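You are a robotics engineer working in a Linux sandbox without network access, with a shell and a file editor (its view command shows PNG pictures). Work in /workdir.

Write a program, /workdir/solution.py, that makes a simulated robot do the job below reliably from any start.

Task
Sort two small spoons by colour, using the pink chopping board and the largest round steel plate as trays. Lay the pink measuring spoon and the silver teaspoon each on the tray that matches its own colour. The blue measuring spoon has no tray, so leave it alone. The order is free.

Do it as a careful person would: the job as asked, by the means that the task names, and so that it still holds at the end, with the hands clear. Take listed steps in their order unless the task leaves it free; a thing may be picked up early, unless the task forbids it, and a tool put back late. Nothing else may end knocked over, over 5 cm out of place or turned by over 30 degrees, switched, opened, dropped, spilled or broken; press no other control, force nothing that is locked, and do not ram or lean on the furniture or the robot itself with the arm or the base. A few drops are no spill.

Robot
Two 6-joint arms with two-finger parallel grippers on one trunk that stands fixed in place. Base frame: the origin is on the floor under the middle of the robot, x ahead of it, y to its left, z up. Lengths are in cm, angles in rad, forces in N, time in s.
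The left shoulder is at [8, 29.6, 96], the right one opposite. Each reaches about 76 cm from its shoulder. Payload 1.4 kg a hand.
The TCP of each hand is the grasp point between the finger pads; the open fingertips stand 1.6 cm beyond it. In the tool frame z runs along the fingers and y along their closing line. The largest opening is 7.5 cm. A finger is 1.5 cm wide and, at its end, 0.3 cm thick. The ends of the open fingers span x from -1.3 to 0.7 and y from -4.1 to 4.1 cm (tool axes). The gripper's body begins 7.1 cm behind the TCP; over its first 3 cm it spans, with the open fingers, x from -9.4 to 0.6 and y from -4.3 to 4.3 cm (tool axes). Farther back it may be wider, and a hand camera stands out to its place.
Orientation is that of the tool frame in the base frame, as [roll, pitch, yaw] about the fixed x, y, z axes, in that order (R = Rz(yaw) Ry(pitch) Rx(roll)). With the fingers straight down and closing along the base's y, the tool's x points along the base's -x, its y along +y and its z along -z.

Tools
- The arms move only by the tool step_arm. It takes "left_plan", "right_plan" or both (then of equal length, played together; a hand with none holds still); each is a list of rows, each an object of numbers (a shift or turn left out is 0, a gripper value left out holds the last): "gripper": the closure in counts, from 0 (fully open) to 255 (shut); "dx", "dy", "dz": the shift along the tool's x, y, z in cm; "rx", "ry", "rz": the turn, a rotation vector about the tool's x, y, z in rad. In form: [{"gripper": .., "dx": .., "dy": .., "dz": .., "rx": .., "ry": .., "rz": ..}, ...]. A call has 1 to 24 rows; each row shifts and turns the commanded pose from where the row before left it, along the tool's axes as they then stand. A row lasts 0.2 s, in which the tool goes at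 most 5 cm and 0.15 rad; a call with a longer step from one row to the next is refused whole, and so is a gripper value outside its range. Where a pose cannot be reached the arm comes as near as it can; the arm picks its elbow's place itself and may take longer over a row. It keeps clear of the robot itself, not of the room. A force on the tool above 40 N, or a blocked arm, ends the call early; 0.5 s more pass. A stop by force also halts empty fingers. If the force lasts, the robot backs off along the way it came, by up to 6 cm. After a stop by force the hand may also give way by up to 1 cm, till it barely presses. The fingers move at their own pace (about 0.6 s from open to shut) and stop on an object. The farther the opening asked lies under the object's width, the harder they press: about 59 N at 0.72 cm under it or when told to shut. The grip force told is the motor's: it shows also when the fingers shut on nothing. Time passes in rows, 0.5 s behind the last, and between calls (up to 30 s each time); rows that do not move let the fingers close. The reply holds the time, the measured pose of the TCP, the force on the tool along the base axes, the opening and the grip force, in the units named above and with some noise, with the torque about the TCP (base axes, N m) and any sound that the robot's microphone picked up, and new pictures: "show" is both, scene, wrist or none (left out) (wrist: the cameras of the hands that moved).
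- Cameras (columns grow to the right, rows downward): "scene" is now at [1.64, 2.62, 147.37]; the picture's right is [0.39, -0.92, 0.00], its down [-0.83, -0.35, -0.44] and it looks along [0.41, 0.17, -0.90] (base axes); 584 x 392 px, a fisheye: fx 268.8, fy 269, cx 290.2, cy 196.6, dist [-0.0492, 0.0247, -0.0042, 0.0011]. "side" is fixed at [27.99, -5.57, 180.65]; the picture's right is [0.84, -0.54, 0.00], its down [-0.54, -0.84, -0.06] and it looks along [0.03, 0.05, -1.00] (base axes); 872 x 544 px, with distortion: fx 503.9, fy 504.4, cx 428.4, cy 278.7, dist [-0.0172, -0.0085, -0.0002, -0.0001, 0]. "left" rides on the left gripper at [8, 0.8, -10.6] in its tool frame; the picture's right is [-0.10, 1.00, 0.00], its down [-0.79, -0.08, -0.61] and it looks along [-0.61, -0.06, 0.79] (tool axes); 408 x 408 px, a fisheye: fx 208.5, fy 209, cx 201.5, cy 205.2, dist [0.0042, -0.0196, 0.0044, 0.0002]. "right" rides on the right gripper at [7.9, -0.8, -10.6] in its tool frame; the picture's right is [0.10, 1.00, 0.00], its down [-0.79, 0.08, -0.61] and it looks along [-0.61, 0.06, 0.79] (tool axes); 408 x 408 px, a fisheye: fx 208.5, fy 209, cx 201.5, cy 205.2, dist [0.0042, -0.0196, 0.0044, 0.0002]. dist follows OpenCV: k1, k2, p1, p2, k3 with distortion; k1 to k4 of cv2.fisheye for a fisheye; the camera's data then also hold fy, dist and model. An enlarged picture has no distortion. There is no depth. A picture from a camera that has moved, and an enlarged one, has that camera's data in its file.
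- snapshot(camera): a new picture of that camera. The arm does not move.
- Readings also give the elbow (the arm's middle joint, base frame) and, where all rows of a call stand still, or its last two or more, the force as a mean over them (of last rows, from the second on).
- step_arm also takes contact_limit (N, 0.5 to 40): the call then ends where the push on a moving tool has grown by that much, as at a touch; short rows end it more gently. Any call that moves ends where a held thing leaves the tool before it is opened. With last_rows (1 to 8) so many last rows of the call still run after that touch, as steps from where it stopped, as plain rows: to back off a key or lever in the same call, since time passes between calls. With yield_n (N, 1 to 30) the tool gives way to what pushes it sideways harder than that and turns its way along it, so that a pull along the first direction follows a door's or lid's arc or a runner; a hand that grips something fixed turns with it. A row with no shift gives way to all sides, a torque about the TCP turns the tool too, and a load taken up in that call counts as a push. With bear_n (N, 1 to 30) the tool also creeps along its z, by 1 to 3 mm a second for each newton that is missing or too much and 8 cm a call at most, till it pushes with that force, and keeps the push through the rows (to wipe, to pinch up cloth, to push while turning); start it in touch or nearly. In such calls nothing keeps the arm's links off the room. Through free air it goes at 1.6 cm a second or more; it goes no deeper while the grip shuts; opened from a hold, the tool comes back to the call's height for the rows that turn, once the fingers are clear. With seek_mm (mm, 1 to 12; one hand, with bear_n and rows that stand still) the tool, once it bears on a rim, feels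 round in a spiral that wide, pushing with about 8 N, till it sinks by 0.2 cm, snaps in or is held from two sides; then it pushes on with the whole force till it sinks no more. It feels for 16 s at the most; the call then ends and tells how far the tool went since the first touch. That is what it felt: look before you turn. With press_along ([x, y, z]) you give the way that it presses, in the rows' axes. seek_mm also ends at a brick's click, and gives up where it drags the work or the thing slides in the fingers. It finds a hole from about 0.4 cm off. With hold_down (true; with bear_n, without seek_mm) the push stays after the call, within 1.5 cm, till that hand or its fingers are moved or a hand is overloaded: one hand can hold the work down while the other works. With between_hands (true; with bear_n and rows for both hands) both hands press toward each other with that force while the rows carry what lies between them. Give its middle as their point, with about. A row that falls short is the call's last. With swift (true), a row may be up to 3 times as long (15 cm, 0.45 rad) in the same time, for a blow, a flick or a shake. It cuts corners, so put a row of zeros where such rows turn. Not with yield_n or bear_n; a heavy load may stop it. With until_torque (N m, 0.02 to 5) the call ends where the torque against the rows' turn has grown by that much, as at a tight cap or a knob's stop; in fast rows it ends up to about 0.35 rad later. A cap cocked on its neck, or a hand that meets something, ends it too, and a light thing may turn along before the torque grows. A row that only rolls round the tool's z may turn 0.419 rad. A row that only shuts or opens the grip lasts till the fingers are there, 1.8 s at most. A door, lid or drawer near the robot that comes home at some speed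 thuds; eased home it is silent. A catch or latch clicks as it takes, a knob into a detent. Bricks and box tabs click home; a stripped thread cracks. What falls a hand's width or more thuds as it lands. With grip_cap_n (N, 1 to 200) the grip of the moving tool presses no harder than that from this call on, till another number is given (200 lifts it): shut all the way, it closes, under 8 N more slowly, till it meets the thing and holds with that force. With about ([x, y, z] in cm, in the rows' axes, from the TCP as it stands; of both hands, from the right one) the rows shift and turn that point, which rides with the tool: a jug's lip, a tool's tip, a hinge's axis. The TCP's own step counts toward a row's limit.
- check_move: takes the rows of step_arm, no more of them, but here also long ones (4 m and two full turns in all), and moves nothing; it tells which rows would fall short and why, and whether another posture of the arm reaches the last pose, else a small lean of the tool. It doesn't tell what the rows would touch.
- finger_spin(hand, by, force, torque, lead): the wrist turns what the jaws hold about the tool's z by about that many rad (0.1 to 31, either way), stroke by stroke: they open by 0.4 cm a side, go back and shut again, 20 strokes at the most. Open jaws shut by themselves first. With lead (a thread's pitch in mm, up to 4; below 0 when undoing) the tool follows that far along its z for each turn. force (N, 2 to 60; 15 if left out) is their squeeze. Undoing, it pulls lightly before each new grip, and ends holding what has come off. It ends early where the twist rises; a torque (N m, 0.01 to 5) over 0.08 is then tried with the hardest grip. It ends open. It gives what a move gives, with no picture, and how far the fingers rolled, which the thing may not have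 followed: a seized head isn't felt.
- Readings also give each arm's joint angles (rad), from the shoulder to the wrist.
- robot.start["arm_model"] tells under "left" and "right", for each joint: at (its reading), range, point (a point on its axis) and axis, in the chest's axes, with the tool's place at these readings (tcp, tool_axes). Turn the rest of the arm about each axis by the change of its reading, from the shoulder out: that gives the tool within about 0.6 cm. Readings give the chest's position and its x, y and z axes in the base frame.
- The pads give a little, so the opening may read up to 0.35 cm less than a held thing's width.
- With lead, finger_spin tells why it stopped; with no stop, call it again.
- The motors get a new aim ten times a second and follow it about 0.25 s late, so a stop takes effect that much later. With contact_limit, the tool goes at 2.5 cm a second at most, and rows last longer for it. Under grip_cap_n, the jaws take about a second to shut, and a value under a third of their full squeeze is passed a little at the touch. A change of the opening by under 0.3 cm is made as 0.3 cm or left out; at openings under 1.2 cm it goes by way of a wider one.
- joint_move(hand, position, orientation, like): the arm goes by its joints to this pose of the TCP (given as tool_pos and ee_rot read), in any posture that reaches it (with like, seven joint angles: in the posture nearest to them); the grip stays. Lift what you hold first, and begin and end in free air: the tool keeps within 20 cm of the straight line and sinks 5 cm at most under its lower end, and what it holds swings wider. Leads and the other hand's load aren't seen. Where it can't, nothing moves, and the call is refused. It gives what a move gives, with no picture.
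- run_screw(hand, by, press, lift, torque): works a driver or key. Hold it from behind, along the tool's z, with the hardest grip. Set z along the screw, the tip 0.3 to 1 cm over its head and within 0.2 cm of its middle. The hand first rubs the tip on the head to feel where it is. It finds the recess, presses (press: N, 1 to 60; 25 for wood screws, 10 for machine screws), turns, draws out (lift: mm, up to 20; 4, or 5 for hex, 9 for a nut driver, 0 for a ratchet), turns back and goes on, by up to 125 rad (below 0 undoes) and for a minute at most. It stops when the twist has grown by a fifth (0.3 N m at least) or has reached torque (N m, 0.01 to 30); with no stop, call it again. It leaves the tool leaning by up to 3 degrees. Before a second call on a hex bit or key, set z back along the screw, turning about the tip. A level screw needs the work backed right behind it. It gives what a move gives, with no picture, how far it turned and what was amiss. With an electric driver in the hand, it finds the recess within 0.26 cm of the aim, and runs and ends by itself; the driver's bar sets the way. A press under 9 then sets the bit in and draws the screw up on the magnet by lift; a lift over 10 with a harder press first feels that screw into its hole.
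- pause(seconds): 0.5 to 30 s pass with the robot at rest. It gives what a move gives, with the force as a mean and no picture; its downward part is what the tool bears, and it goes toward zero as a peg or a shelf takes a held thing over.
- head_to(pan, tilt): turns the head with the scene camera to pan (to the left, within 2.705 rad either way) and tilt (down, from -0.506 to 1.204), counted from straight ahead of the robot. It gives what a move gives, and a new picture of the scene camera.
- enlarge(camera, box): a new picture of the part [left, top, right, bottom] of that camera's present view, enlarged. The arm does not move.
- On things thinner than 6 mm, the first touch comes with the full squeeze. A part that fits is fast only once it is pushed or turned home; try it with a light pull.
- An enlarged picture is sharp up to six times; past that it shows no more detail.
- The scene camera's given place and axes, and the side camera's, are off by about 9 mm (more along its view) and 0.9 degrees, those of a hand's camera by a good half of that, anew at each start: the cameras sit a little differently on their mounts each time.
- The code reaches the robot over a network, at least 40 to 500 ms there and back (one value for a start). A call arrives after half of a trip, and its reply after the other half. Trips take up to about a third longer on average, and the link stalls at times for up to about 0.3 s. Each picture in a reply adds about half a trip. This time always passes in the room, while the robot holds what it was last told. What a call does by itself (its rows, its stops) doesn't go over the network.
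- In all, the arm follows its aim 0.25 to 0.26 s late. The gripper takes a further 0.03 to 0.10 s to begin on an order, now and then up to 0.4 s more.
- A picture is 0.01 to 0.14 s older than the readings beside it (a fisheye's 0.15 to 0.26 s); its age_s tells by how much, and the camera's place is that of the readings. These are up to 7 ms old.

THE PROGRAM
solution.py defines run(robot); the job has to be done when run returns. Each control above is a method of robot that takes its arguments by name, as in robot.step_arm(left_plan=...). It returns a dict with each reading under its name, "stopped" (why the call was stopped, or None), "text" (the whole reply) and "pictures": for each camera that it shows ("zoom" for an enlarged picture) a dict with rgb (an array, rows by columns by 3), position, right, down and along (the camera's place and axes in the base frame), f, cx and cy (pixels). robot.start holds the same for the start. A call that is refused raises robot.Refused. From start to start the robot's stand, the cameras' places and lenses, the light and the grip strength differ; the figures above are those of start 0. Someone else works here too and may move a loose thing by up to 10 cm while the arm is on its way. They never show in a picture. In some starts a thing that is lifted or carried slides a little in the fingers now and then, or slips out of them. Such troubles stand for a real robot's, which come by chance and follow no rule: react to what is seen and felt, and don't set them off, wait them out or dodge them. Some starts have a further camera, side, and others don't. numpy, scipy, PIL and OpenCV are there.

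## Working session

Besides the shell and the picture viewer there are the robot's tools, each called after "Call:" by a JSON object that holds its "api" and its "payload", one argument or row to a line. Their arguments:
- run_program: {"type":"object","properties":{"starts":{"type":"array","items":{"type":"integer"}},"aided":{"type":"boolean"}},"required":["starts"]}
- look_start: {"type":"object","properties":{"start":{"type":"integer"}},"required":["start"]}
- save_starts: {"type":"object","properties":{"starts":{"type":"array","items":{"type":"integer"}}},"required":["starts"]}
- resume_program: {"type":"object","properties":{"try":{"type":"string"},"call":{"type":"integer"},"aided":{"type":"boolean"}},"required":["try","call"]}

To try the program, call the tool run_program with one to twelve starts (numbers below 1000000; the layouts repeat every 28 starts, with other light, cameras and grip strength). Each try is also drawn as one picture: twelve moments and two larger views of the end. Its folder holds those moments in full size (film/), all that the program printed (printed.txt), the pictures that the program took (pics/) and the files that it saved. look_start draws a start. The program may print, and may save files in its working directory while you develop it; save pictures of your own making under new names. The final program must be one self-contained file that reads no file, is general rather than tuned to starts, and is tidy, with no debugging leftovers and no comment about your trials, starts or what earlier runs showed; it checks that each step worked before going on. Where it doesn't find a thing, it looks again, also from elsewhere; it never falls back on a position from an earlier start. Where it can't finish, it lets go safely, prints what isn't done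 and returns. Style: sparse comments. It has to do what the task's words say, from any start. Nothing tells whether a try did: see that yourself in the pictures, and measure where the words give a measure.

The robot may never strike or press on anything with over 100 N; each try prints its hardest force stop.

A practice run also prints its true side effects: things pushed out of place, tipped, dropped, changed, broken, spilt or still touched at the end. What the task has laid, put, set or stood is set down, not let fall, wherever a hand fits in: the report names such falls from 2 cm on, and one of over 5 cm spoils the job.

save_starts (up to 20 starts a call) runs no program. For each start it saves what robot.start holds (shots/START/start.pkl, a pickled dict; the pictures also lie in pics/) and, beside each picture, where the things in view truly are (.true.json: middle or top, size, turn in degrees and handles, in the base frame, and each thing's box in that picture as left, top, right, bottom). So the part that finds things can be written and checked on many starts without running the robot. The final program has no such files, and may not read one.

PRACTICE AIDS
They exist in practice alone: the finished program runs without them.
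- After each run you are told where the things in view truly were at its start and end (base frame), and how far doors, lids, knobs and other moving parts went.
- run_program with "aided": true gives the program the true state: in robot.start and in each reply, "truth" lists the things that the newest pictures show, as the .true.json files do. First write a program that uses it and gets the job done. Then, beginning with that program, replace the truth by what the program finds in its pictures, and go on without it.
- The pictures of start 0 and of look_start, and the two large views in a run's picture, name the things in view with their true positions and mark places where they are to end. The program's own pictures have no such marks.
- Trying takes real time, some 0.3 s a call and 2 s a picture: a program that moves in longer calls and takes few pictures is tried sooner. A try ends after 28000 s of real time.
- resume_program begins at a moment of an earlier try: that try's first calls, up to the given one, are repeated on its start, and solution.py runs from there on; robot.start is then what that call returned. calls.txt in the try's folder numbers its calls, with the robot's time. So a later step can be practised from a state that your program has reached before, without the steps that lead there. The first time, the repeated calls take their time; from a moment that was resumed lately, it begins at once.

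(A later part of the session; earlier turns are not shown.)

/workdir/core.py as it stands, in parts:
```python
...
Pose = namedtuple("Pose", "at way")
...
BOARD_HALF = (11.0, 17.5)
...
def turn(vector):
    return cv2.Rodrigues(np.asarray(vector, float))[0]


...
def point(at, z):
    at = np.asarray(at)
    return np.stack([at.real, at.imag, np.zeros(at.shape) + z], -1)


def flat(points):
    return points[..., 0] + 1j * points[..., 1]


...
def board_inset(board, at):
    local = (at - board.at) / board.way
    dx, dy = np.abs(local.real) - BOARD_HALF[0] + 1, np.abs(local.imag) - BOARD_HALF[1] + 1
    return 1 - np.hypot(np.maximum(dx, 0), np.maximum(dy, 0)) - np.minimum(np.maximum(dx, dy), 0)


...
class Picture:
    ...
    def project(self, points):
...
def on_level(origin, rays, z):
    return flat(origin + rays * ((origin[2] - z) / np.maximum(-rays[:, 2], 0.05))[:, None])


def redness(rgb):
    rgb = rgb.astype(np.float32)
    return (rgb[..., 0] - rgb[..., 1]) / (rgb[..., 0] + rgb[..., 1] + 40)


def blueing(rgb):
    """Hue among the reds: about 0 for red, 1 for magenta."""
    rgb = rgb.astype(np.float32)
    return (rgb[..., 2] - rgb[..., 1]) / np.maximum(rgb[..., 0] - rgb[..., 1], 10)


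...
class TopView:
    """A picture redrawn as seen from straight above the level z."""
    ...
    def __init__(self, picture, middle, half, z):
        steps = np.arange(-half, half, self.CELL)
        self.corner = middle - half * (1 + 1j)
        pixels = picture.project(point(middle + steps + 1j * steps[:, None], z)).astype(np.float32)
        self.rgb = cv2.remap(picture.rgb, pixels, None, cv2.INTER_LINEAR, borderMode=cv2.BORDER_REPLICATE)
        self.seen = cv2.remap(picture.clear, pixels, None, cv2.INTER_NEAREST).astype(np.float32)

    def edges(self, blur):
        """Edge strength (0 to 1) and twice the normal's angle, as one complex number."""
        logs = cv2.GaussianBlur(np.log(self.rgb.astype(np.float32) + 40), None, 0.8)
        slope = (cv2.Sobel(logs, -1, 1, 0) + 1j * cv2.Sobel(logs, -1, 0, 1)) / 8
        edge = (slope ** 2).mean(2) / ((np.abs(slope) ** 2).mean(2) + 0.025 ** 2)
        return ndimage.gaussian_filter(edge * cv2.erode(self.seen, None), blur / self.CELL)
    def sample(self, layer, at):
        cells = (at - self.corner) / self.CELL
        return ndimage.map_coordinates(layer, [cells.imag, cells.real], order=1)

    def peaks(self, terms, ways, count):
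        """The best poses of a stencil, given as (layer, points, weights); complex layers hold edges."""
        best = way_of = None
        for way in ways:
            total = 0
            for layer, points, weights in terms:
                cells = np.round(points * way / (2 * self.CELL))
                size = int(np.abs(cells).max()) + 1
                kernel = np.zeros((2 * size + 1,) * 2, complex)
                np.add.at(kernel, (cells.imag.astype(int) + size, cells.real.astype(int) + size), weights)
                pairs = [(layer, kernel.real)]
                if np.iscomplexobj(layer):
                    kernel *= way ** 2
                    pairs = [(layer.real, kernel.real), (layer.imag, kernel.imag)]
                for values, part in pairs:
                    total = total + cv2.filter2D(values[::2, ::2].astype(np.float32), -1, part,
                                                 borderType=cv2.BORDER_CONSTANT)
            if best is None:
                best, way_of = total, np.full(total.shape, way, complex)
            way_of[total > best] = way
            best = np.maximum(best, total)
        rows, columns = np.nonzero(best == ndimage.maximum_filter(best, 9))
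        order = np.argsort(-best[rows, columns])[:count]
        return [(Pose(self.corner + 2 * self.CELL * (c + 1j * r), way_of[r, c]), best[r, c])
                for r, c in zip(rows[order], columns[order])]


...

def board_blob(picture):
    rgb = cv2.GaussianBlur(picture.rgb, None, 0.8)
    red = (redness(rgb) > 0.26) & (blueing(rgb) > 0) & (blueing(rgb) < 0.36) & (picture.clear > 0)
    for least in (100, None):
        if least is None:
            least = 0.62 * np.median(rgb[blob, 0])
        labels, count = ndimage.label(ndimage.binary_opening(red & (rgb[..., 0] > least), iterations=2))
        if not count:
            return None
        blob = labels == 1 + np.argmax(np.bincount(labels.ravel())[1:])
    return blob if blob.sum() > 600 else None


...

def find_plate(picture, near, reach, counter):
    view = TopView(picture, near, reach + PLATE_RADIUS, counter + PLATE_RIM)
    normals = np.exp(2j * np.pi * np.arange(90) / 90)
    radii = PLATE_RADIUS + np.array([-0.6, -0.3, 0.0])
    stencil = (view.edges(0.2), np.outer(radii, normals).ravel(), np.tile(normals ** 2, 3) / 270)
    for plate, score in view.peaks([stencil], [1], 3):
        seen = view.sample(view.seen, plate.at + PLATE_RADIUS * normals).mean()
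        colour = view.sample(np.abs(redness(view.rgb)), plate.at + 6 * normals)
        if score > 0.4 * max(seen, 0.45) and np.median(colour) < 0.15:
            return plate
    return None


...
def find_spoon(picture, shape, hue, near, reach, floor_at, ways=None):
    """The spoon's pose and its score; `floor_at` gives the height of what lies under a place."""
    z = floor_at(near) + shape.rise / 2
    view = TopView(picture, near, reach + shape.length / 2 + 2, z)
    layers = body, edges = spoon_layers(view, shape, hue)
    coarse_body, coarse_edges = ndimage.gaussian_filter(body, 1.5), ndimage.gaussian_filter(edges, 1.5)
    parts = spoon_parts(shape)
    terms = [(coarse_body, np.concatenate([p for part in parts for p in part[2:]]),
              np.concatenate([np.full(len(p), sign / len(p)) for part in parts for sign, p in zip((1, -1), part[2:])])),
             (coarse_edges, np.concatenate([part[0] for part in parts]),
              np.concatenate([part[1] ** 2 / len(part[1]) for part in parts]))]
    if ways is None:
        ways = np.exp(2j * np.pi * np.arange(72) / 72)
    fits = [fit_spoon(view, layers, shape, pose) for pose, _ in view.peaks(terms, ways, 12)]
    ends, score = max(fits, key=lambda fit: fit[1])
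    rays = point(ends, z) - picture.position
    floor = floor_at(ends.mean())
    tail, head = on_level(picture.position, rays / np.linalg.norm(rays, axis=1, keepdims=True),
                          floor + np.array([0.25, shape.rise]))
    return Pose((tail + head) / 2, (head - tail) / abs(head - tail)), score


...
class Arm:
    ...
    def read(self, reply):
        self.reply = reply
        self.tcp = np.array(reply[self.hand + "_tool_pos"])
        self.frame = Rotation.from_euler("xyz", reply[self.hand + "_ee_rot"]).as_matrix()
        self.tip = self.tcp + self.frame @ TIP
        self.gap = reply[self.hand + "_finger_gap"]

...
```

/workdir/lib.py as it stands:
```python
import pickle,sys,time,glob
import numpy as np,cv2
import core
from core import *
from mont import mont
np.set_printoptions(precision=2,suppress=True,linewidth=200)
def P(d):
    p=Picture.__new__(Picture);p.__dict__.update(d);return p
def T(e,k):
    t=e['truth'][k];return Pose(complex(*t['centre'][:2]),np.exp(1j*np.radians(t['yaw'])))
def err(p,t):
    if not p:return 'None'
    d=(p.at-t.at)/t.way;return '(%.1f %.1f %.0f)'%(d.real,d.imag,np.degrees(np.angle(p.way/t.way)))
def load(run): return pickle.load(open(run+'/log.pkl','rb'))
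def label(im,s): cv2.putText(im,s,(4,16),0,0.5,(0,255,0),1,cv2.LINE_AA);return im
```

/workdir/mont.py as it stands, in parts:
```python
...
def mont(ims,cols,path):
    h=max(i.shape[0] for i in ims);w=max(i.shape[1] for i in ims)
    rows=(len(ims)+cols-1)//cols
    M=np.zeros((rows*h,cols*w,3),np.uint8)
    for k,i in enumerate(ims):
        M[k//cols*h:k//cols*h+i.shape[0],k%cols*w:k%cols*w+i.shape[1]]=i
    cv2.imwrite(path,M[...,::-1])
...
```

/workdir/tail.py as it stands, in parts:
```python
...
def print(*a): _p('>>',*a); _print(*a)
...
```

```bash
cd /workdir && cat runs/007_start0/trace.txt | cut -c1-200 | head -150; cat mont.py
```

```text
   0.0       TRUTH pink [37.1, 0.7, 77.2] -45.0 20 [75.7, 78.8]
   0.0       TRUTH board [55.9, 19.8, 76.6] -45.0 0 [76.0, 77.2]
   0.0       TRUTH tea [53.7, 17.7, 77.9] -45.0 0 [77.2, 78.6]
   0.0       TRUTH plate [31.8, 0.7, 77.2] -45.0 0 [76.0, 78.4]
   0.0       TRUTH blue [47.2, -18.9, 76.6] -45.0 0 [76.0, 77.2]
   0.9    #1 r 1 [ 28.05 -42.07  97.76] F [-1.0, 1.4, -3.4] gap 7.5 0.1  
   2.3    #2 r 4 [ 23.9  -44.11  97.98] F [0.1, 0.9, -0.3] gap 7.5 0.1  
   2.3 WITHDRAW
   4.2    #3 l 6 [24.02 44.06 98.1 ] F [1.9, -0.6, 2.0] gap 7.5 0.0  
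   4.2 SURVEY
   5.5 board (55.8 21.5 135) err(-1.3 1.2 180) z 74.96 [-0.  0.  0.] 0.0s
   5.5 plate (30.6 1.9 0) err(-1.7 0.0 45) 0.3s
   5.5 board (55.4 21.2 135) err(-1.4 0.6 180) z 75.30 [-0. -0.  0.] 0.0s
   5.5 plate (31.0 2.1 0) err(-1.5 0.5 45) 0.0s
   5.5 spoon pink zoom (36.7 1.6 -47) 0.78 err(-0.9 0.3 -2) 1.1s
   5.5 spoon tea zoom (53.3 19.1 -45) 0.62 err(-1.2 0.7 -0) 1.2s
   5.5 CALIBRATE
  10.3    #6 l 3 [24.05 44.04 98.09] F [2.5, 1.2, 1.9] gap 3.45 0.0  
  13.2    #7 l 11 [45.15 27.2  85.72] F [-6.0, 0.1, -1.2] gap 3.45 0.1  
  14.2    #8 l 2 [45.16 27.2  85.72] F [-5.3, 0.3, -0.8] gap 3.45 0.1  
  14.2 mount [ 0.12 -0.68  0.04]
  15.5    #9 l 2 [45.17 27.19 85.73] F [-3.0, 1.3, -0.3] gap 3.45 0.1  
  15.5 board (55.9 20.4 136) err(-0.5 0.4 -179) z 76.94 [-0.96 -2.18  0.  ] 0.1s
  15.5 PICK pink measuring spoon
  16.9    #10 l 3 [45.18 27.19 85.73] F [-3.9, 0.2, 0.2] gap 3.45 0.0  
  16.9 PLAN_GRASP pink measuring spoon
  16.9   plan (36.1+2.2j) -47.0 [18.] 0.0s
  19.4    #11 l 9 [33.74  4.77 83.74] F [-3.2, 4.6, -0.8] gap 3.45 0.2  
  20.5    #12 l 2 [33.73  4.76 83.74] F [-2.9, 2.4, -0.3] gap 3.45 0.1  
  20.5 spoon pink hand (38.2 1.0 -45) 0.70 err(0.6 1.0 0) 0.5s
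  20.5 plate (32.4 1.9 0) err(-0.4 1.3 45) 0.0s
  20.5 PLAN_GRASP pink measuring spoon
  20.5   plan (37.5+1.6j) -45.0 [18.] 0.0s
  22.4    #13 l 3 [37.19  1.73 79.36] F [-4.6, 4.3, 2.2] gap 3.45 0.0  
  23.3    #14 l 1 [37.62  1.51 79.4 ] F [-4.1, 2.6, 0.3] gap 3.45 0.1  
  24.4    #15 l 2 [37.63  1.51 79.4 ] F [-3.7, 3.7, 0.7] gap 3.45 0.1  
  24.4 spoon pink hand (38.4 0.6 -42) 0.70 err(1.0 0.9 3) 0.5s
  26.1    #16 l 2 [37.71  1.44 79.14] F [-2.3, 1.4, 1.3] gap 3.45 0.1  
  27.2    #17 l 2 [37.75  1.4  78.77] F [-2.0, 1.3, 1.5] gap 3.45 0.1  
  28.3    #18 l 2 [37.88  1.29 78.59] F [-1.3, 0.8, 2.6] gap 3.45 0.0  
  29.3    #19 l 2 [38.    1.19 78.2 ] F [-0.1, -1.0, 1.8] gap 3.45 0.0  
  30.4    #20 l 2 [37.95  1.31 77.81] F [-1.3, -0.4, 2.7] gap 3.45 0.0  
  31.5    #21 l 2 [38.03  1.21 77.43] F [-0.1, 0.4, 2.2] gap 3.45 0.1  
  32.6    #22 l 2 [38.04  1.21 76.97] F [0.1, -0.6, 0.7] gap 3.45 0.1  
  33.7    #23 l 2 [38.05  1.21 76.61] F [-0.5, 0.8, 2.1] gap 3.45 0.1  
  34.7    #24 l 2 [38.05  1.21 76.4 ] F [-0.3, -0.5, 2.9] gap 3.45 0.0  
  35.9    #25 l 2 [38.05  1.17 76.38] F [-2.1, 0.8, 4.5] gap 3.43 0.1  
  36.9    #26 l 2 [38.25  1.03 76.34] F [-2.0, 1.1, 5.9] gap 3.45 0.0  
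  38.0    #27 l 2 [38.21  0.98 76.38] F [-1.7, 1.8, 2.9] gap 3.45 0.0  
  39.1       TRUTH pink [37.3, 0.5, 77.2] -45.0 20 [75.7, 78.8]
  39.1    #28 l 2 [38.24  1.02 76.37] F [-0.5, 0.1, 3.3] gap 3.45 0.0  
  39.1 spoon pink hand (39.0 -0.5 -47) 0.61 err(1.9 0.5 -2) 0.5s
  42.7    #29 l 7 [38.31  1.11 76.37] F [-2.8, 0.7, 2.9] gap 1.1 28.5  
  42.7 PLACE pink measuring spoon
  42.7 PLAN_SPOT pink measuring spoon
  42.7   plan (58.5+25.3j) -45.0 [] 0.0s
  42.7 CARRY
  44.2    #30 l 4 [37.67  1.71 78.26] F [1.2, -0.5, -2.6] gap 1.1 27.6  
  45.3    #31 l 2 [37.67  1.73 79.81] F [-2.4, 1.7, -2.1] gap 1.1 27.5  
  46.9    #32 l 5 [41.74  6.38 80.13] F [-2.5, 0.6, -1.7] gap 1.1 27.7  
  48.6    #33 l 5 [46.04 10.89 80.62] F [-1.6, 1.2, -0.8] gap 1.08 26.1  
  50.3    #34 l 5 [50.29 15.62 79.85] F [-8.8, 2.6, -0.6] gap 1.08 26.4  
  52.0    #35 l 5 [54.36 20.39 79.93] F [-10.2, 1.4, -0.3] gap 1.08 25.9  
  53.8    #36 l 5 [58.49 25.16 79.97] F [-13.9, 0.8, 0.4] gap 1.08 26.3  
  54.9       TRUTH pink [58.1, 25.4, 80.9] -43.0 25 [79.2, 82.7]
  54.9       TRUTH plate [31.7, 0.5, 77.2] -46.0 0 [76.0, 78.4]
  54.9    #37 l 2 [58.48 25.16 79.92] F [-8.9, 1.0, -1.0] gap 1.08 25.9  
  54.9 board (59.9 26.3 136) err(-1.8 7.5 -179) z 89.25 [-0. -0.  0.] 0.2s
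  54.9 PLAN_SPOT pink measuring spoon
  54.9   plan (58.8+27.5j) -45.0 [] 0.0s
  54.9 CARRY
  56.2    #38 l 2 [58.91 27.21 79.83] F [-8.0, -0.8, -0.3] gap 1.08 26.4  
  57.3       TRUTH pink [58.6, 27.3, 80.8] -43.0 25 [79.0, 82.5]
  57.3    #39 l 2 [58.92 27.22 79.83] F [-8.6, -0.2, -0.9] gap 1.08 26.1  
  57.3 board (70.8 35.2 125) err(-0.4 21.4 170) z 89.16 [-0. -0.  0.] 0.2s
  57.3 PLAN_SPOT pink measuring spoon
  57.3   plan (59.1+30.3j) -45.0 [] 4.2s
  57.3 CARRY
  62.9    #40 l 2 [59.22 30.12 79.83] F [-9.1, -0.9, -0.7] gap 1.06 25.6  
  64.5       TRUTH pink [59.0, 30.1, 80.6] -43.0 26 [78.9, 82.4]
  64.5    #41 l 2 [59.23 30.14 79.82] F [-3.7, -0.4, -0.1] gap 1.06 31.6  
  64.5 board (70.0 36.4 122) err(-1.8 21.7 167) z 89.13 [-0. -0.  0.] 0.2s
  65.8    #42 l 2 [59.29 30.12 79.67] F [1.1, -1.4, 2.3] gap 1.06 32.0  
  66.9    #43 l 2 [59.23 30.07 79.24] F [0.0, -0.9, 1.1] gap 1.06 31.3  
  68.0    #44 l 2 [59.34 30.08 79.04] F [-0.7, 0.4, 1.9] gap 1.06 31.2  
  69.0    #45 l 2 [59.21 30.08 78.3 ] F [2.2, 0.2, 1.1] gap 1.06 31.8  
  70.1    #46 l 2 [59.23 30.05 78.  ] F [1.9, -0.6, 1.3] gap 1.06 31.6  
  71.2    #47 l 2 [59.36 30.02 77.84] F [0.7, -0.8, 1.8] gap 1.06 31.4  
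  72.2    #48 l 2 [59.4  30.01 77.53] F [0.6, -1.4, 2.2] gap 1.06 31.3  
  73.3    #49 l 2 [59.27 29.99 77.13] F [-4.3, -0.9, 2.0] gap 1.06 31.1  
  74.4    #50 l 2 [59.27 29.96 77.1 ] F [-0.5, 0.1, 3.7] gap 1.06 31.4  
  75.5    #51 l 2 [59.28 29.95 77.05] F [1.9, -0.2, 4.9] gap 1.06 30.6  
  76.5    #52 l 2 [59.29 29.95 77.08] F [0.3, -0.2, 1.9] gap 1.06 31.0  
  77.6       TRUTH pink [59.0, 30.2, 78.1] -42.0 27 [76.3, 79.8]
  77.6    #53 l 2 [59.29 29.95 77.07] F [1.5, 0.3, 1.7] gap 1.06 30.8  
  77.6 board (64.1 32.6 122) err(-3.2 14.9 167) z 86.33 [-0. -0.  0.] 0.2s
  77.6 PLAN_SPOT pink measuring spoon
  77.6   plan (59.3+33j) -45.0 [] 0.3s
  77.6 CARRY
  79.5    #54 l 3 [58.97 30.08 78.68] F [-5.0, -0.5, -1.2] gap 1.06 30.5  
  80.5    #55 l 2 [59.34 30.17 80.66] F [-8.6, -0.4, -0.5] gap 1.06 30.6  
  81.6    #56 l 2 [59.26 32.69 79.9 ] F [-6.0, -0.8, 1.0] gap 1.06 31.0  
  82.8       TRUTH pink [59.2, 32.5, 80.6] -42.0 27 [78.9, 82.3]
  82.8    #57 l 2 [59.26 32.71 79.9 ] F [-5.3, -0.8, 0.5] gap 1.03 30.7  
  82.8 board (69.3 37.7 119) err(-3.2 22.1 164) z 89.21 [-0. -0.  0.] 0.2s
  82.8 PLAN_SPOT pink measuring spoon
  82.8   plan (59.2+35j) -45.0 [] 2.6s
  82.8 CARRY
  86.9    #58 l 2 [59.28 34.76 79.8 ] F [0.5, -0.2, -0.2] gap 1.03 30.5  
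  88.0       TRUTH pink [59.3, 34.5, 80.4] -42.0 28 [78.7, 82.1]
  88.0    #59 l 2 [59.27 34.77 79.78] F [-3.0, -1.7, 0.8] gap 1.03 29.6  
  88.0 board (68.7 38.8 117) err(-4.3 22.5 162) z 89.10 [-0. -0.  0.] 0.2s
  89.4    #60 l 2 [59.29 34.79 79.55] F [-0.3, 0.0, 1.1] gap 1.03 30.3  
  90.5    #61 l 2 [58.97 34.71 78.59] F [1.8, -0.7, 0.1] gap 1.03 31.0  
  91.6    #62 l 2 [59.19 34.73 78.6 ] F [-0.1, -1.0, 1.3] gap 1.03 30.3  
  92.6    #63 l 2 [59.29 34.72 78.27] F [3.9, 0.3, 0.4] gap 1.03 29.9  
  93.7    #64 l 2 [59.28 34.71 77.98] F [1.0, -0.8, 2.6] gap 1.03 29.8  
  94.8    #65 l 2 [59.24 34.59 77.29] F [2.4, -0.3, 1.0] gap 1.01 29.0  
  95.8    #66 l 2 [59.38 34.62 77.28] F [0.8, -0.5, 1.0] gap 1.01 29.0  
  96.9    #67 l 2 [59.39 34.6  77.24] F [9.7, 0.2, 3.8] gap 1.01 29.0  
  98.0    #68 l 2 [59.39 34.66 77.29] F [-3.1, -1.5, 0.7] gap 1.01 29.6  
  99.0       TRUTH pink [59.3, 34.6, 78.0] -41.0 31 [76.0, 80.0]
  99.0    #69 l 2 [59.39 34.66 77.29] F [-3.5, -0.2, 0.4] gap 1.01 28.4  
  99.0 board (72.0 41.5 118) err(-4.0 26.8 163) z 86.54 [-0. -0.  0.] 0.1s
  99.0 PLAN_SPOT pink measuring spoon
  99.0 >> Looking again: no free place on the board is in reach
  99.0 WITHDRAW
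 105.4    #70 l 2 [59.39 34.63 77.24] F [3.8, -0.4, 2.3] gap 0.99 27.8  
 106.5    #71 l 2 [59.4  34.59 77.22] F [8.1, -0.1, 4.2] gap 0.99 27.9  
 107.6    #72 l 2 [59.38 34.64 77.29] F [-4.9, -0.4, 0.9] gap 0.99 27.9  
 107.6 RELEASE
 109.1    #73 l 3 [59.46 34.67 77.3 ] F [0.4, -0.3, 0.1] gap 2.0 0.1  
 110.5    #74 l 3 [59.61 34.7  77.26] F [5.9, -0.8, 0.6] gap 2.79 0.0  
 111.8    #75 l 3 [59.17 34.82 80.02] F [-4.0, -0.4, -0.7] gap 2.79 0.0  
 113.1    #76 l 3 [56.52 34.38 85.6 ] F [7.6, -0.2, 0.9] gap 2.79 0.0  
 116.0    #77 l 11 [24.34 43.71 98.18] F [0.0, -1.7, -1.0] gap 2.79 0.0  
 116.0 SURVEY
 117.1 board (55.6 21.4 135) err(-1.3 1.0 180) z 75.08 [-0.  0.  0.] 0.0s
 117.1 plate (30.6 1.8 0) err(-1.7 0.1 46) 0.3s
 117.1 board (55.3 21.2 135) err(-1.3 0.6 180) z 75.21 [-0.  0.  0.] 0.0s
 117.1 plate (31.0 1.8 0) err(-1.4 0.4 46) 0.0s
 117.1 spoon pink zoom (58.8 36.3 -44) 0.61 err(-1.4 0.8 -2) 1.1s
 117.1 spoon tea zoom (53.3 19.0 -45) 0.61 err(-1.2 0.7 0) 1.1s
 117.1 PICK pink measuring spoon
 121.5    #80 l 3 [24.27 43.65 98.18] F [1.5, 0.9, 0.0] gap 3.41 0.1  
 121.5 PLAN_GRASP pink measuring spoon
 121.5   plan (58.2+36.9j) -44.0 [18.] 0.0s
 124.6    #81 l 12 [56.04 38.89 85.1 ] F [-8.6, -1.4, -0.1] gap 3.41 0.1  
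 125.7    #82 l 2 [56.26 38.96 85.34] F [1.6, 2.0, 2.7] gap 3.41 0.0  
 125.7 spoon pink hand (59.8 34.0 -45) 0.79 err(0.8 -0.2 -3) 0.4s
import pickle,sys,cv2,numpy as np
def mont(ims,cols,path):
    h=max(i.shape[0] for i in ims);w=max(i.shape[1] for i in ims)
    rows=(len(ims)+cols-1)//cols
    M=np.zeros((rows*h,cols*w,3),np.uint8)
    for k,i in enumerate(ims):
        M[k//cols*h:k//cols*h+i.shape[0],k%cols*w:k%cols*w+i.shape[1]]=i
    cv2.imwrite(path,M[...,::-1])
if __name__=='__main__':
    for a in range(0,36,9):
        ims=[]
        for s in range(a,a+9):
            st=pickle.load(open(f'shots/{s}/start.pkl','rb'))
            im=st['pictures']['scene']['rgb'].copy()
            cv2.putText(im,str(s),(5,25),0,0.8,(0,255,0),2)
            ims.append(im)
        mont(ims,3,f'v/scene{a}.png')
```

View /workdir/runs/007_start0/film.png

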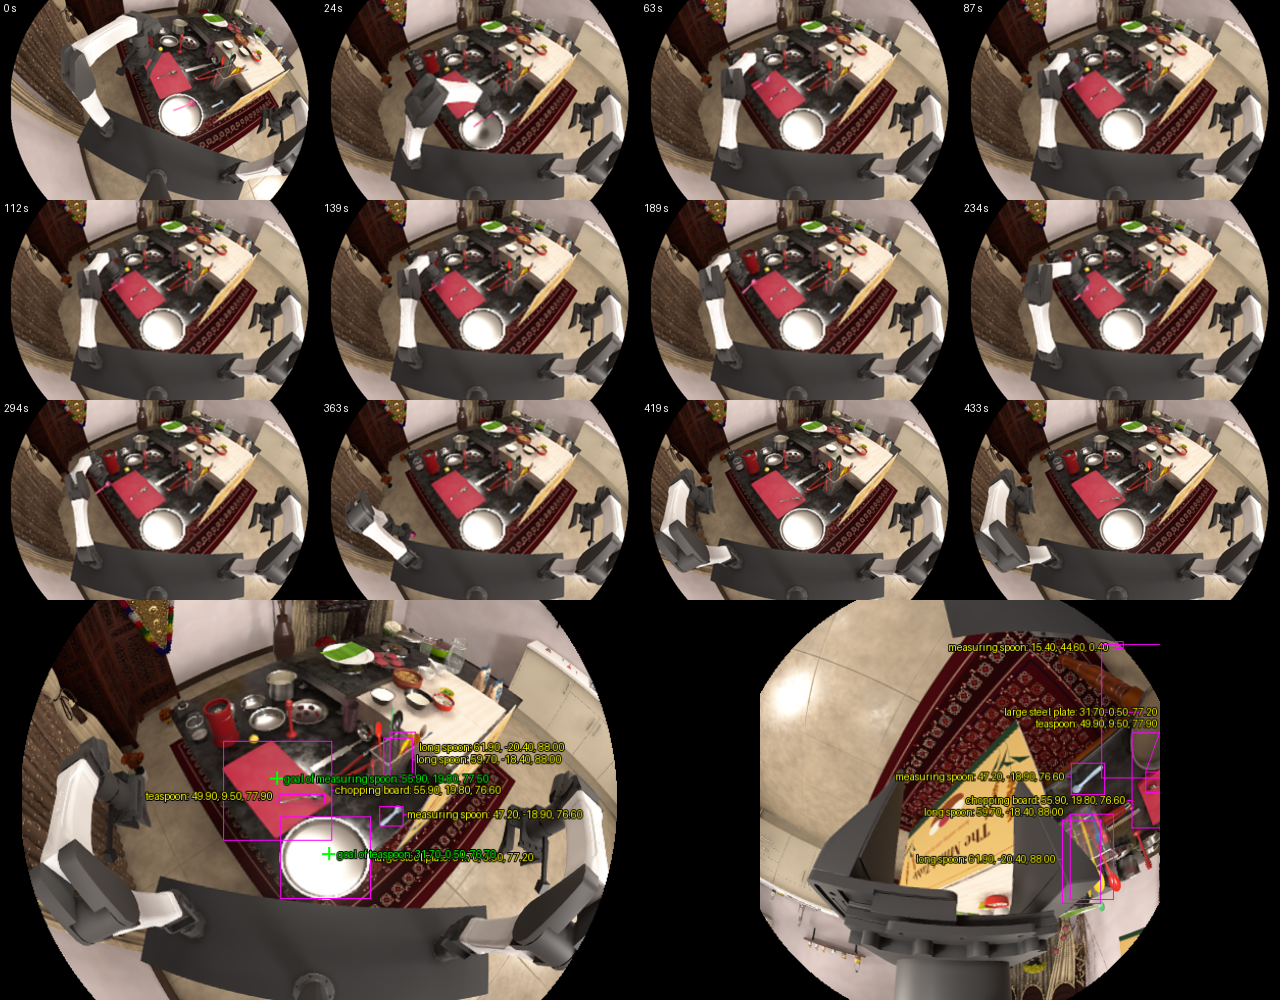

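```bash
cd /workdir && cat > an20.py <<'E'
from lib import *
L=load('runs/007_start0')
ims=[];last=None
for e in L:
    if e['pic']['fisheye'] is not None and e['pic']['rgb'].shape[0]==408 and e['t']!=last:
        last=e['t'];ims.append(label(e['pic']['rgb'].copy(),'%.0f %s'%(e['t'],e['kind'])))
print(len(ims))
mont(ims[:12],4,'v/a.png')
E
python an20.py
```

```text
35
```

View /workdir/v/a.png

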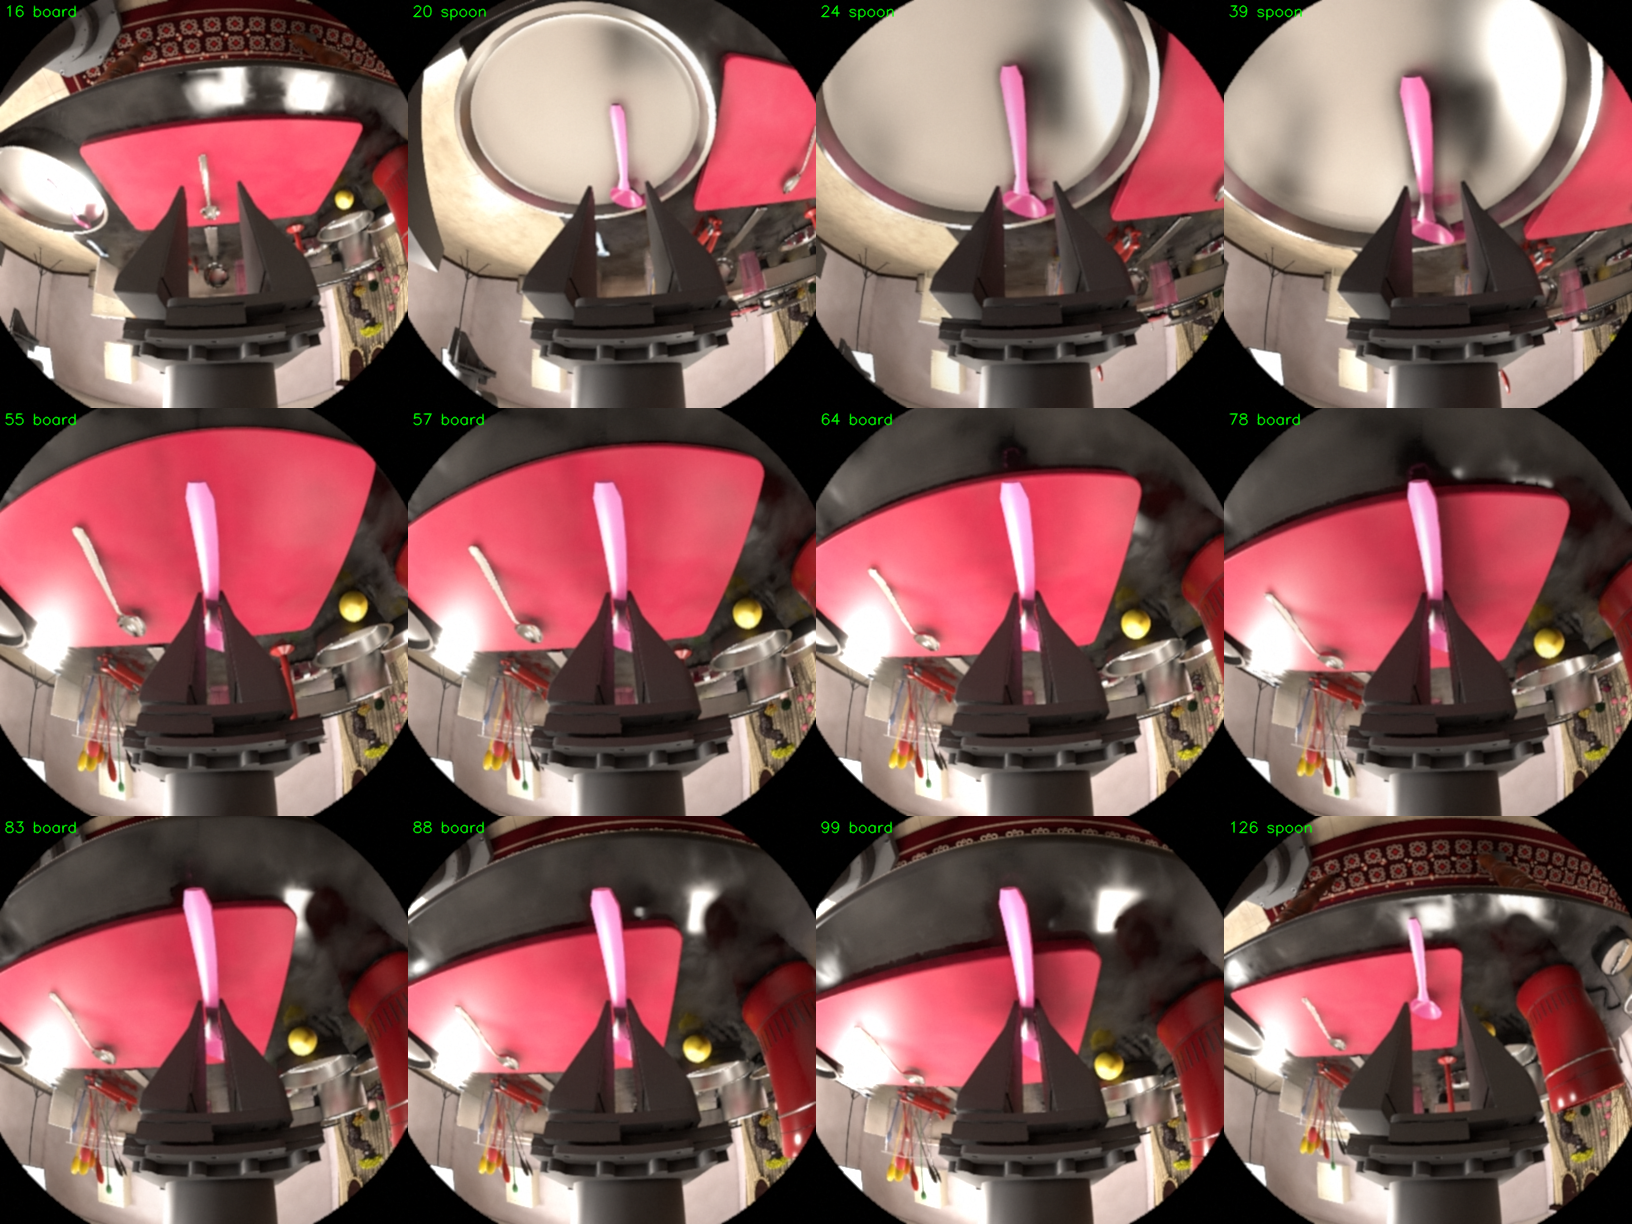

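```bash
cd /workdir && cp core.py core_v1.py && python - <<'E'
s=open('core.py').read()
a=s.index("def board_blob(picture):");b=s.index("def find_plate(")
new='''def board_colour(picture):
    """Masks of what has the board's colour and of what is much darker; glare and spoons are in neither."""
    rgb = cv2.GaussianBlur(picture.rgb, None, 0.8)
    red = (redness(rgb) > 0.26) & (blueing(rgb) > 0) & (blueing(rgb) < 0.36) & (picture.clear > 0)
    bright = ndimage.binary_opening(red & (rgb[..., 0] > 100), iterations=2)
    level = np.median(rgb[bright, 0]) if bright.any() else 255
    board = ndimage.binary_opening(red & (rgb[..., 0] > 0.62 * level), iterations=2)
    return board, (rgb[..., 0] < 0.55 * level) & (picture.clear > 0)


def board_blob(picture):
    labels, _ = ndimage.label(board_colour(picture)[0])
    return labels == 1 + np.argmax(np.bincount(labels.ravel(), minlength=2)[1:])


def board_hue(picture):
    return float(np.median(blueing(picture.rgb)[board_blob(picture)]))


def board_rays(picture):
    """Lines of sight to where the board meets the darker counter."""
    blob = ndimage.binary_fill_holes(board_blob(picture))
    edge = blob & ~ndimage.binary_erosion(blob) & ndimage.binary_erosion(picture.clear, iterations=3)
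    edge &= ndimage.binary_dilation(board_colour(picture)[1], iterations=len(blob) // 120)
    pixels = np.argwhere(edge)[:, ::-1].astype(float)
    return picture.rays(pixels[::1 + len(pixels) // 250]) if len(pixels) > 60 else None


def fit_board(picture, rays, guess, z, pivot, slack):
    """Fits the board's pose and, within `slack`, the height of its top and the camera's tilt about `pivot`."""
    depth = picture.position[2] - z

    def misses(x):
        rotation = turn([x[4], x[5], 0])
        origin = pivot + rotation @ (picture.position - pivot)
        at = on_level(origin, rays @ rotation.T, z + x[3])
        board = Pose(guess.at + x[0] + 1j * x[1], guess.way * np.exp(1j * x[2]))
        return board, board_inset(board, at) * depth / np.linalg.norm(point(at, z + x[3]) - origin, axis=1)

    x, limits = np.zeros(6), np.r_[8, 8, 0.4, slack]
    for scale in (1.0, 0.4, 0.15):
        x = least_squares(lambda x: np.r_[scale * np.arctan(misses(x)[1] / scale), 0.1 * x / limits], x,
                          bounds=(-limits, limits), x_scale=limits, max_nfev=25).x
    board, miss = misses(x)
    if np.mean(np.abs(miss) < 0.35) < 0.6:
        return None
    return board, z + x[3], np.r_[x[4:], 0]


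def find_whole_board(picture):
    """The board's pose and the height of its top, which follows from its size."""
    rays = board_rays(picture)
    if rays is None:
        return None
    unit = on_level(picture.position, rays, picture.position[2] - 1) - flat(picture.position)
    middle, sides, angle = cv2.minAreaRect(point(100 * unit, 0)[:, :2].astype(np.float32))
    depth = 200 * np.sqrt(np.prod(BOARD_HALF) / max(np.prod(sides), 1))
    way = np.exp(1j * np.radians(angle)) * (1 if sides[0] < sides[1] else 1j)
    guess = Pose(flat(picture.position) + complex(*middle) * depth / 100, way)
    fit = fit_board(picture, rays, guess, picture.position[2] - depth, picture.position, [10, 1e-4, 1e-4])
    return fit and fit[:2]


def find_board(picture, near, z):
    """The pose, close to `near`, at which the board covers most of its colour and least of the dark."""
    view = TopView(picture, near.at, 33, z)
    red, dark = (view.redraw(mask.astype(np.float32)) * view.sharpness for mask in board_colour(picture))
    area = (np.arange(-10.9, 11, 0.2) + 1j * np.arange(-17.4, 17.5, 0.2)[:, None]).ravel()
    ways = near.way * np.exp(1j * np.radians(np.arange(-24, 25, 3)))
    board, score = view.peaks([(red - dark, area, 1.0)], ways, 1, lambda at: -np.abs(at - near.at) / 100)[0]
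    covered = view.sample(view.sharpness * view.seen, board.at + board.way * area).sum()
    return board if score > 0.55 * covered > 0 and abs(board.at - near.at) < 13 else None


'''
s=s[:a]+new+s[b:]
s=s.replace('''        self.corner = middle - half * (1 + 1j)
        pixels = picture.project(point(middle + steps + 1j * steps[:, None], z)).astype(np.float32)
        self.rgb = cv2.remap(picture.rgb, pixels, None, cv2.INTER_LINEAR, borderMode=cv2.BORDER_REPLICATE)
        self.seen = cv2.remap(picture.clear, pixels, None, cv2.INTER_NEAREST).astype(np.float32)
''','''        self.corner = middle - half * (1 + 1j)
        self.places = middle + steps + 1j * steps[:, None]
        self.pixels = picture.project(point(self.places, z)).astype(np.float32)
        self.rgb = cv2.remap(picture.rgb, self.pixels, None, cv2.INTER_LINEAR, borderMode=cv2.BORDER_REPLICATE)
        self.seen = self.redraw(picture.clear).astype(np.float32)
        self.sharpness = 1 / (1 + (np.abs(self.places - flat(picture.position)) / (picture.position[2] - z)) ** 2)

    def redraw(self, mask):
        return cv2.remap(mask, self.pixels, None, cv2.INTER_NEAREST)
''')
s=s.replace('''    def peaks(self, terms, ways, count):''','''    def peaks(self, terms, ways, count, prior):''')
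s=s.replace('''        rows, columns = np.nonzero(best == ndimage.maximum_filter(best, 9))
''','''        best = best + prior(self.places[::2, ::2])
        rows, columns = np.nonzero(best == ndimage.maximum_filter(best, 9))
''')
s=s.replace("view.peaks([stencil], [1], 3)","view.peaks([stencil], [1], 3, lambda at: -np.abs(at - near) / 1000)")
s=s.replace("view.peaks(terms, ways, 12)","view.peaks(terms, ways, 12, lambda at: 0)")
open('core.py','w').write(s)
E
cat > an21.py <<'E'
from lib import *
L=load('runs/007_start0')
for e in L:
    if e['kind']=='board':
        p=P(e['pic']);t=T(e,'board');t0=time.time()
        if p.fisheye is None or p.rgb.shape[0]!=408:
            o=find_whole_board(p);print(e['t'],'far',err(o and o[0],t),o and o[1]);continue
        for off in (0,7+6j,-9j):
            b=find_board(p,Pose(t.at+off,t.way*np.exp(0.1j)),76.94)
            print(e['t'],err(b,t),'%.1fs'%(time.time()-t0),end=' | ')
        if b:
            o=fit_board(p,board_rays(p),b,75.3,e['pivot'],[4,.15,.15])
            print(o and (err(o[0],t),round(o[1],2),np.degrees(o[2])),end='')
        print()
E
python an21.py
```

```text
5.5 far (-1.3 0.7 180) 75.39072290686
5.5 far (-1.4 0.5 180) 75.42832628570785
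15.5 (-1.0 0.1 3) 0.2s | 15.5 (-1.0 0.1 3) 0.3s | 15.5 (-1.0 0.1 3) 0.5s | ('(-0.5 0.4 1)', np.float64(76.99), array([-0.99, -2.23,  0.  ]))
54.9 (-0.4 0.7 3) 0.1s | 54.9 (-0.4 0.7 3) 0.3s | 54.9 (-0.4 0.7 3) 0.4s | ('(-0.5 0.2 1)', np.float64(77.37), array([-0.5 ,  0.19,  0.  ]))
57.3 (-0.4 1.0 3) 0.1s | 57.3 (-0.4 1.0 3) 0.3s | 57.3 (-0.4 1.0 3) 0.4s | ('(-0.5 0.3 2)', np.float64(77.45), array([-0.3 ,  0.23,  0.  ]))
64.5 (-0.4 1.0 3) 0.1s | 64.5 (-0.4 1.0 3) 0.3s | 64.5 (-0.4 1.0 3) 0.4s | ('(-0.1 -4.9 2)', np.float64(74.94), array([5.1 , 6.35, 0.  ]))
77.6 (-0.1 0.7 3) 0.1s | 77.6 (-0.1 0.7 3) 0.3s | 77.6 (-0.1 0.7 3) 0.4s | ('(2.0 -0.1 2)', np.float64(71.3), array([2.19, 6.81, 0.  ]))
82.8 (-0.4 1.0 3) 0.1s | 82.8 (-0.4 1.0 3) 0.3s | 82.8 (-0.4 1.0 3) 0.4s | ('(0.3 -4.1 2)', np.float64(75.12), array([4.21, 4.63, 0.  ]))
88.0 (-0.3 0.8 3) 0.2s | 88.0 (-0.3 0.8 3) 0.3s | 88.0 (-0.3 0.8 3) 0.4s | ('(0.9 0.9 1)', np.float64(73.14), array([7.07, 6.24, 0.  ]))
99.0 None 0.1s | 99.0 None 0.3s | 99.0 None 0.4s | 
117.1 far (-1.3 0.7 180) 75.47048026892685
117.1 far (-1.3 0.5 -180) 75.41149976931797
125.7 (0.4 0.1 3) 0.1s | 125.7 (0.4 0.1 3) 0.3s | 125.7 (0.4 0.1 3) 0.4s | ('(1.9 0.2 1)', np.float64(71.3), array([5.91, 6.3 , 0.  ]))
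128.3 (0.0 0.3 -0) 0.2s | 128.3 (0.0 0.3 -0) 0.3s | 128.3 (0.0 0.3 -0) 0.4s | ('(0.2 -1.1 1)', np.float64(76.74), array([0.43, 0.89, 0.  ]))
157.6 None 0.1s | 157.6 None 0.3s | 157.6 None 0.4s | 
168.6 None 0.1s | 168.6 None 0.3s | 168.6 None 0.4s | 
178.8 far None None
178.8 far (-1.4 0.5 -180) 75.36765737538829
223.3 (-0.1 0.4 3) 0.1s | 223.3 (-0.1 0.4 3) 0.3s | 223.3 (-0.1 0.4 3) 0.4s | ('(-0.3 -0.1 1)', np.float64(77.24), array([-0.55,  0.08,  0.  ]))
229.3 (0.3 0.0 -0) 0.1s | 229.3 (0.3 0.0 -0) 0.3s | 229.3 (0.3 0.0 -0) 0.4s | ('(-0.8 -0.6 3)', np.float64(76.41), array([0.57, 3.95, 0.  ]))
236.8 (0.0 0.6 3) 0.1s | 236.8 (-0.0 0.6 3) 0.3s | 236.8 (-0.0 0.6 3) 0.4s | ('(4.1 -3.9 3)', np.float64(71.3), array([4.45, 7.36, 0.  ]))
240.7 None 0.1s | 240.7 None 0.3s | 240.7 None 0.4s | 
245.2 (0.8 -0.0 3) 0.1s | 245.2 (0.8 0.0 3) 0.3s | 245.2 (0.8 0.0 3) 0.4s | ('(4.2 0.0 0)', np.float64(72.88), array([4.07, 2.28, 0.  ]))
279.0 far (-1.6 -0.2 180) 76.51354524971038
279.0 far (-1.4 0.5 180) 75.42591031883137
322.2 (-0.6 0.6 -0) 0.1s | 322.2 (-0.6 0.6 -0) 0.3s | 322.2 (-0.6 0.6 -0) 0.4s | ('(-0.5 0.1 1)', np.float64(77.38), array([-0.41,  0.16,  0.  ]))
327.9 (-0.4 -0.1 -0) 0.1s | 327.9 (-0.4 -0.1 -0) 0.3s | 327.9 (-0.4 -0.1 -0) 0.4s | ('(-0.8 0.3 1)', np.float64(77.36), array([-0.89,  0.26,  0.  ]))
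335.3 (-0.6 0.6 3) 0.1s | 335.3 (-0.4 0.7 3) 0.3s | 335.3 (-0.6 0.6 3) 0.4s | ('(1.1 2.8 -2)', np.float64(75.88), array([ 2.74, -0.23,  0.  ]))
375.0 far (-1.4 0.6 180) 75.51977572640808
375.0 far (-1.4 0.5 180) 75.40353576154531
383.9 (-0.6 0.3 -0) 0.1s | 383.9 (-0.6 0.3 -0) 0.3s | 383.9 (-0.6 0.3 -0) 0.4s | ('(-0.6 0.2 1)', np.float64(77.18), array([-0.46,  0.03,  0.  ]))
397.4 far (-1.4 0.7 180) 75.38947763549115
397.4 far (-1.4 0.4 -180) 75.48385047455876
404.5 far (-1.4 0.7 180) 75.358492219011
404.5 far (-1.4 0.5 -180) 75.43152554285128
411.8 far (-1.4 0.7 180) 75.38539917933475
411.8 far (-1.4 0.5 -180) 75.48456979800964
418.8 far (-1.4 0.6 180) 75.463808932174
418.8 far (-1.4 0.5 -180) 75.47916564994769
425.7 far (-1.4 0.7 180) 75.38043191615361
425.7 far (-1.4 0.6 -180) 75.34485396814229
432.8 far (-1.4 0.7 180) 75.36458619261988
432.8 far (-1.4 0.5 -180) 75.43971035084121
```

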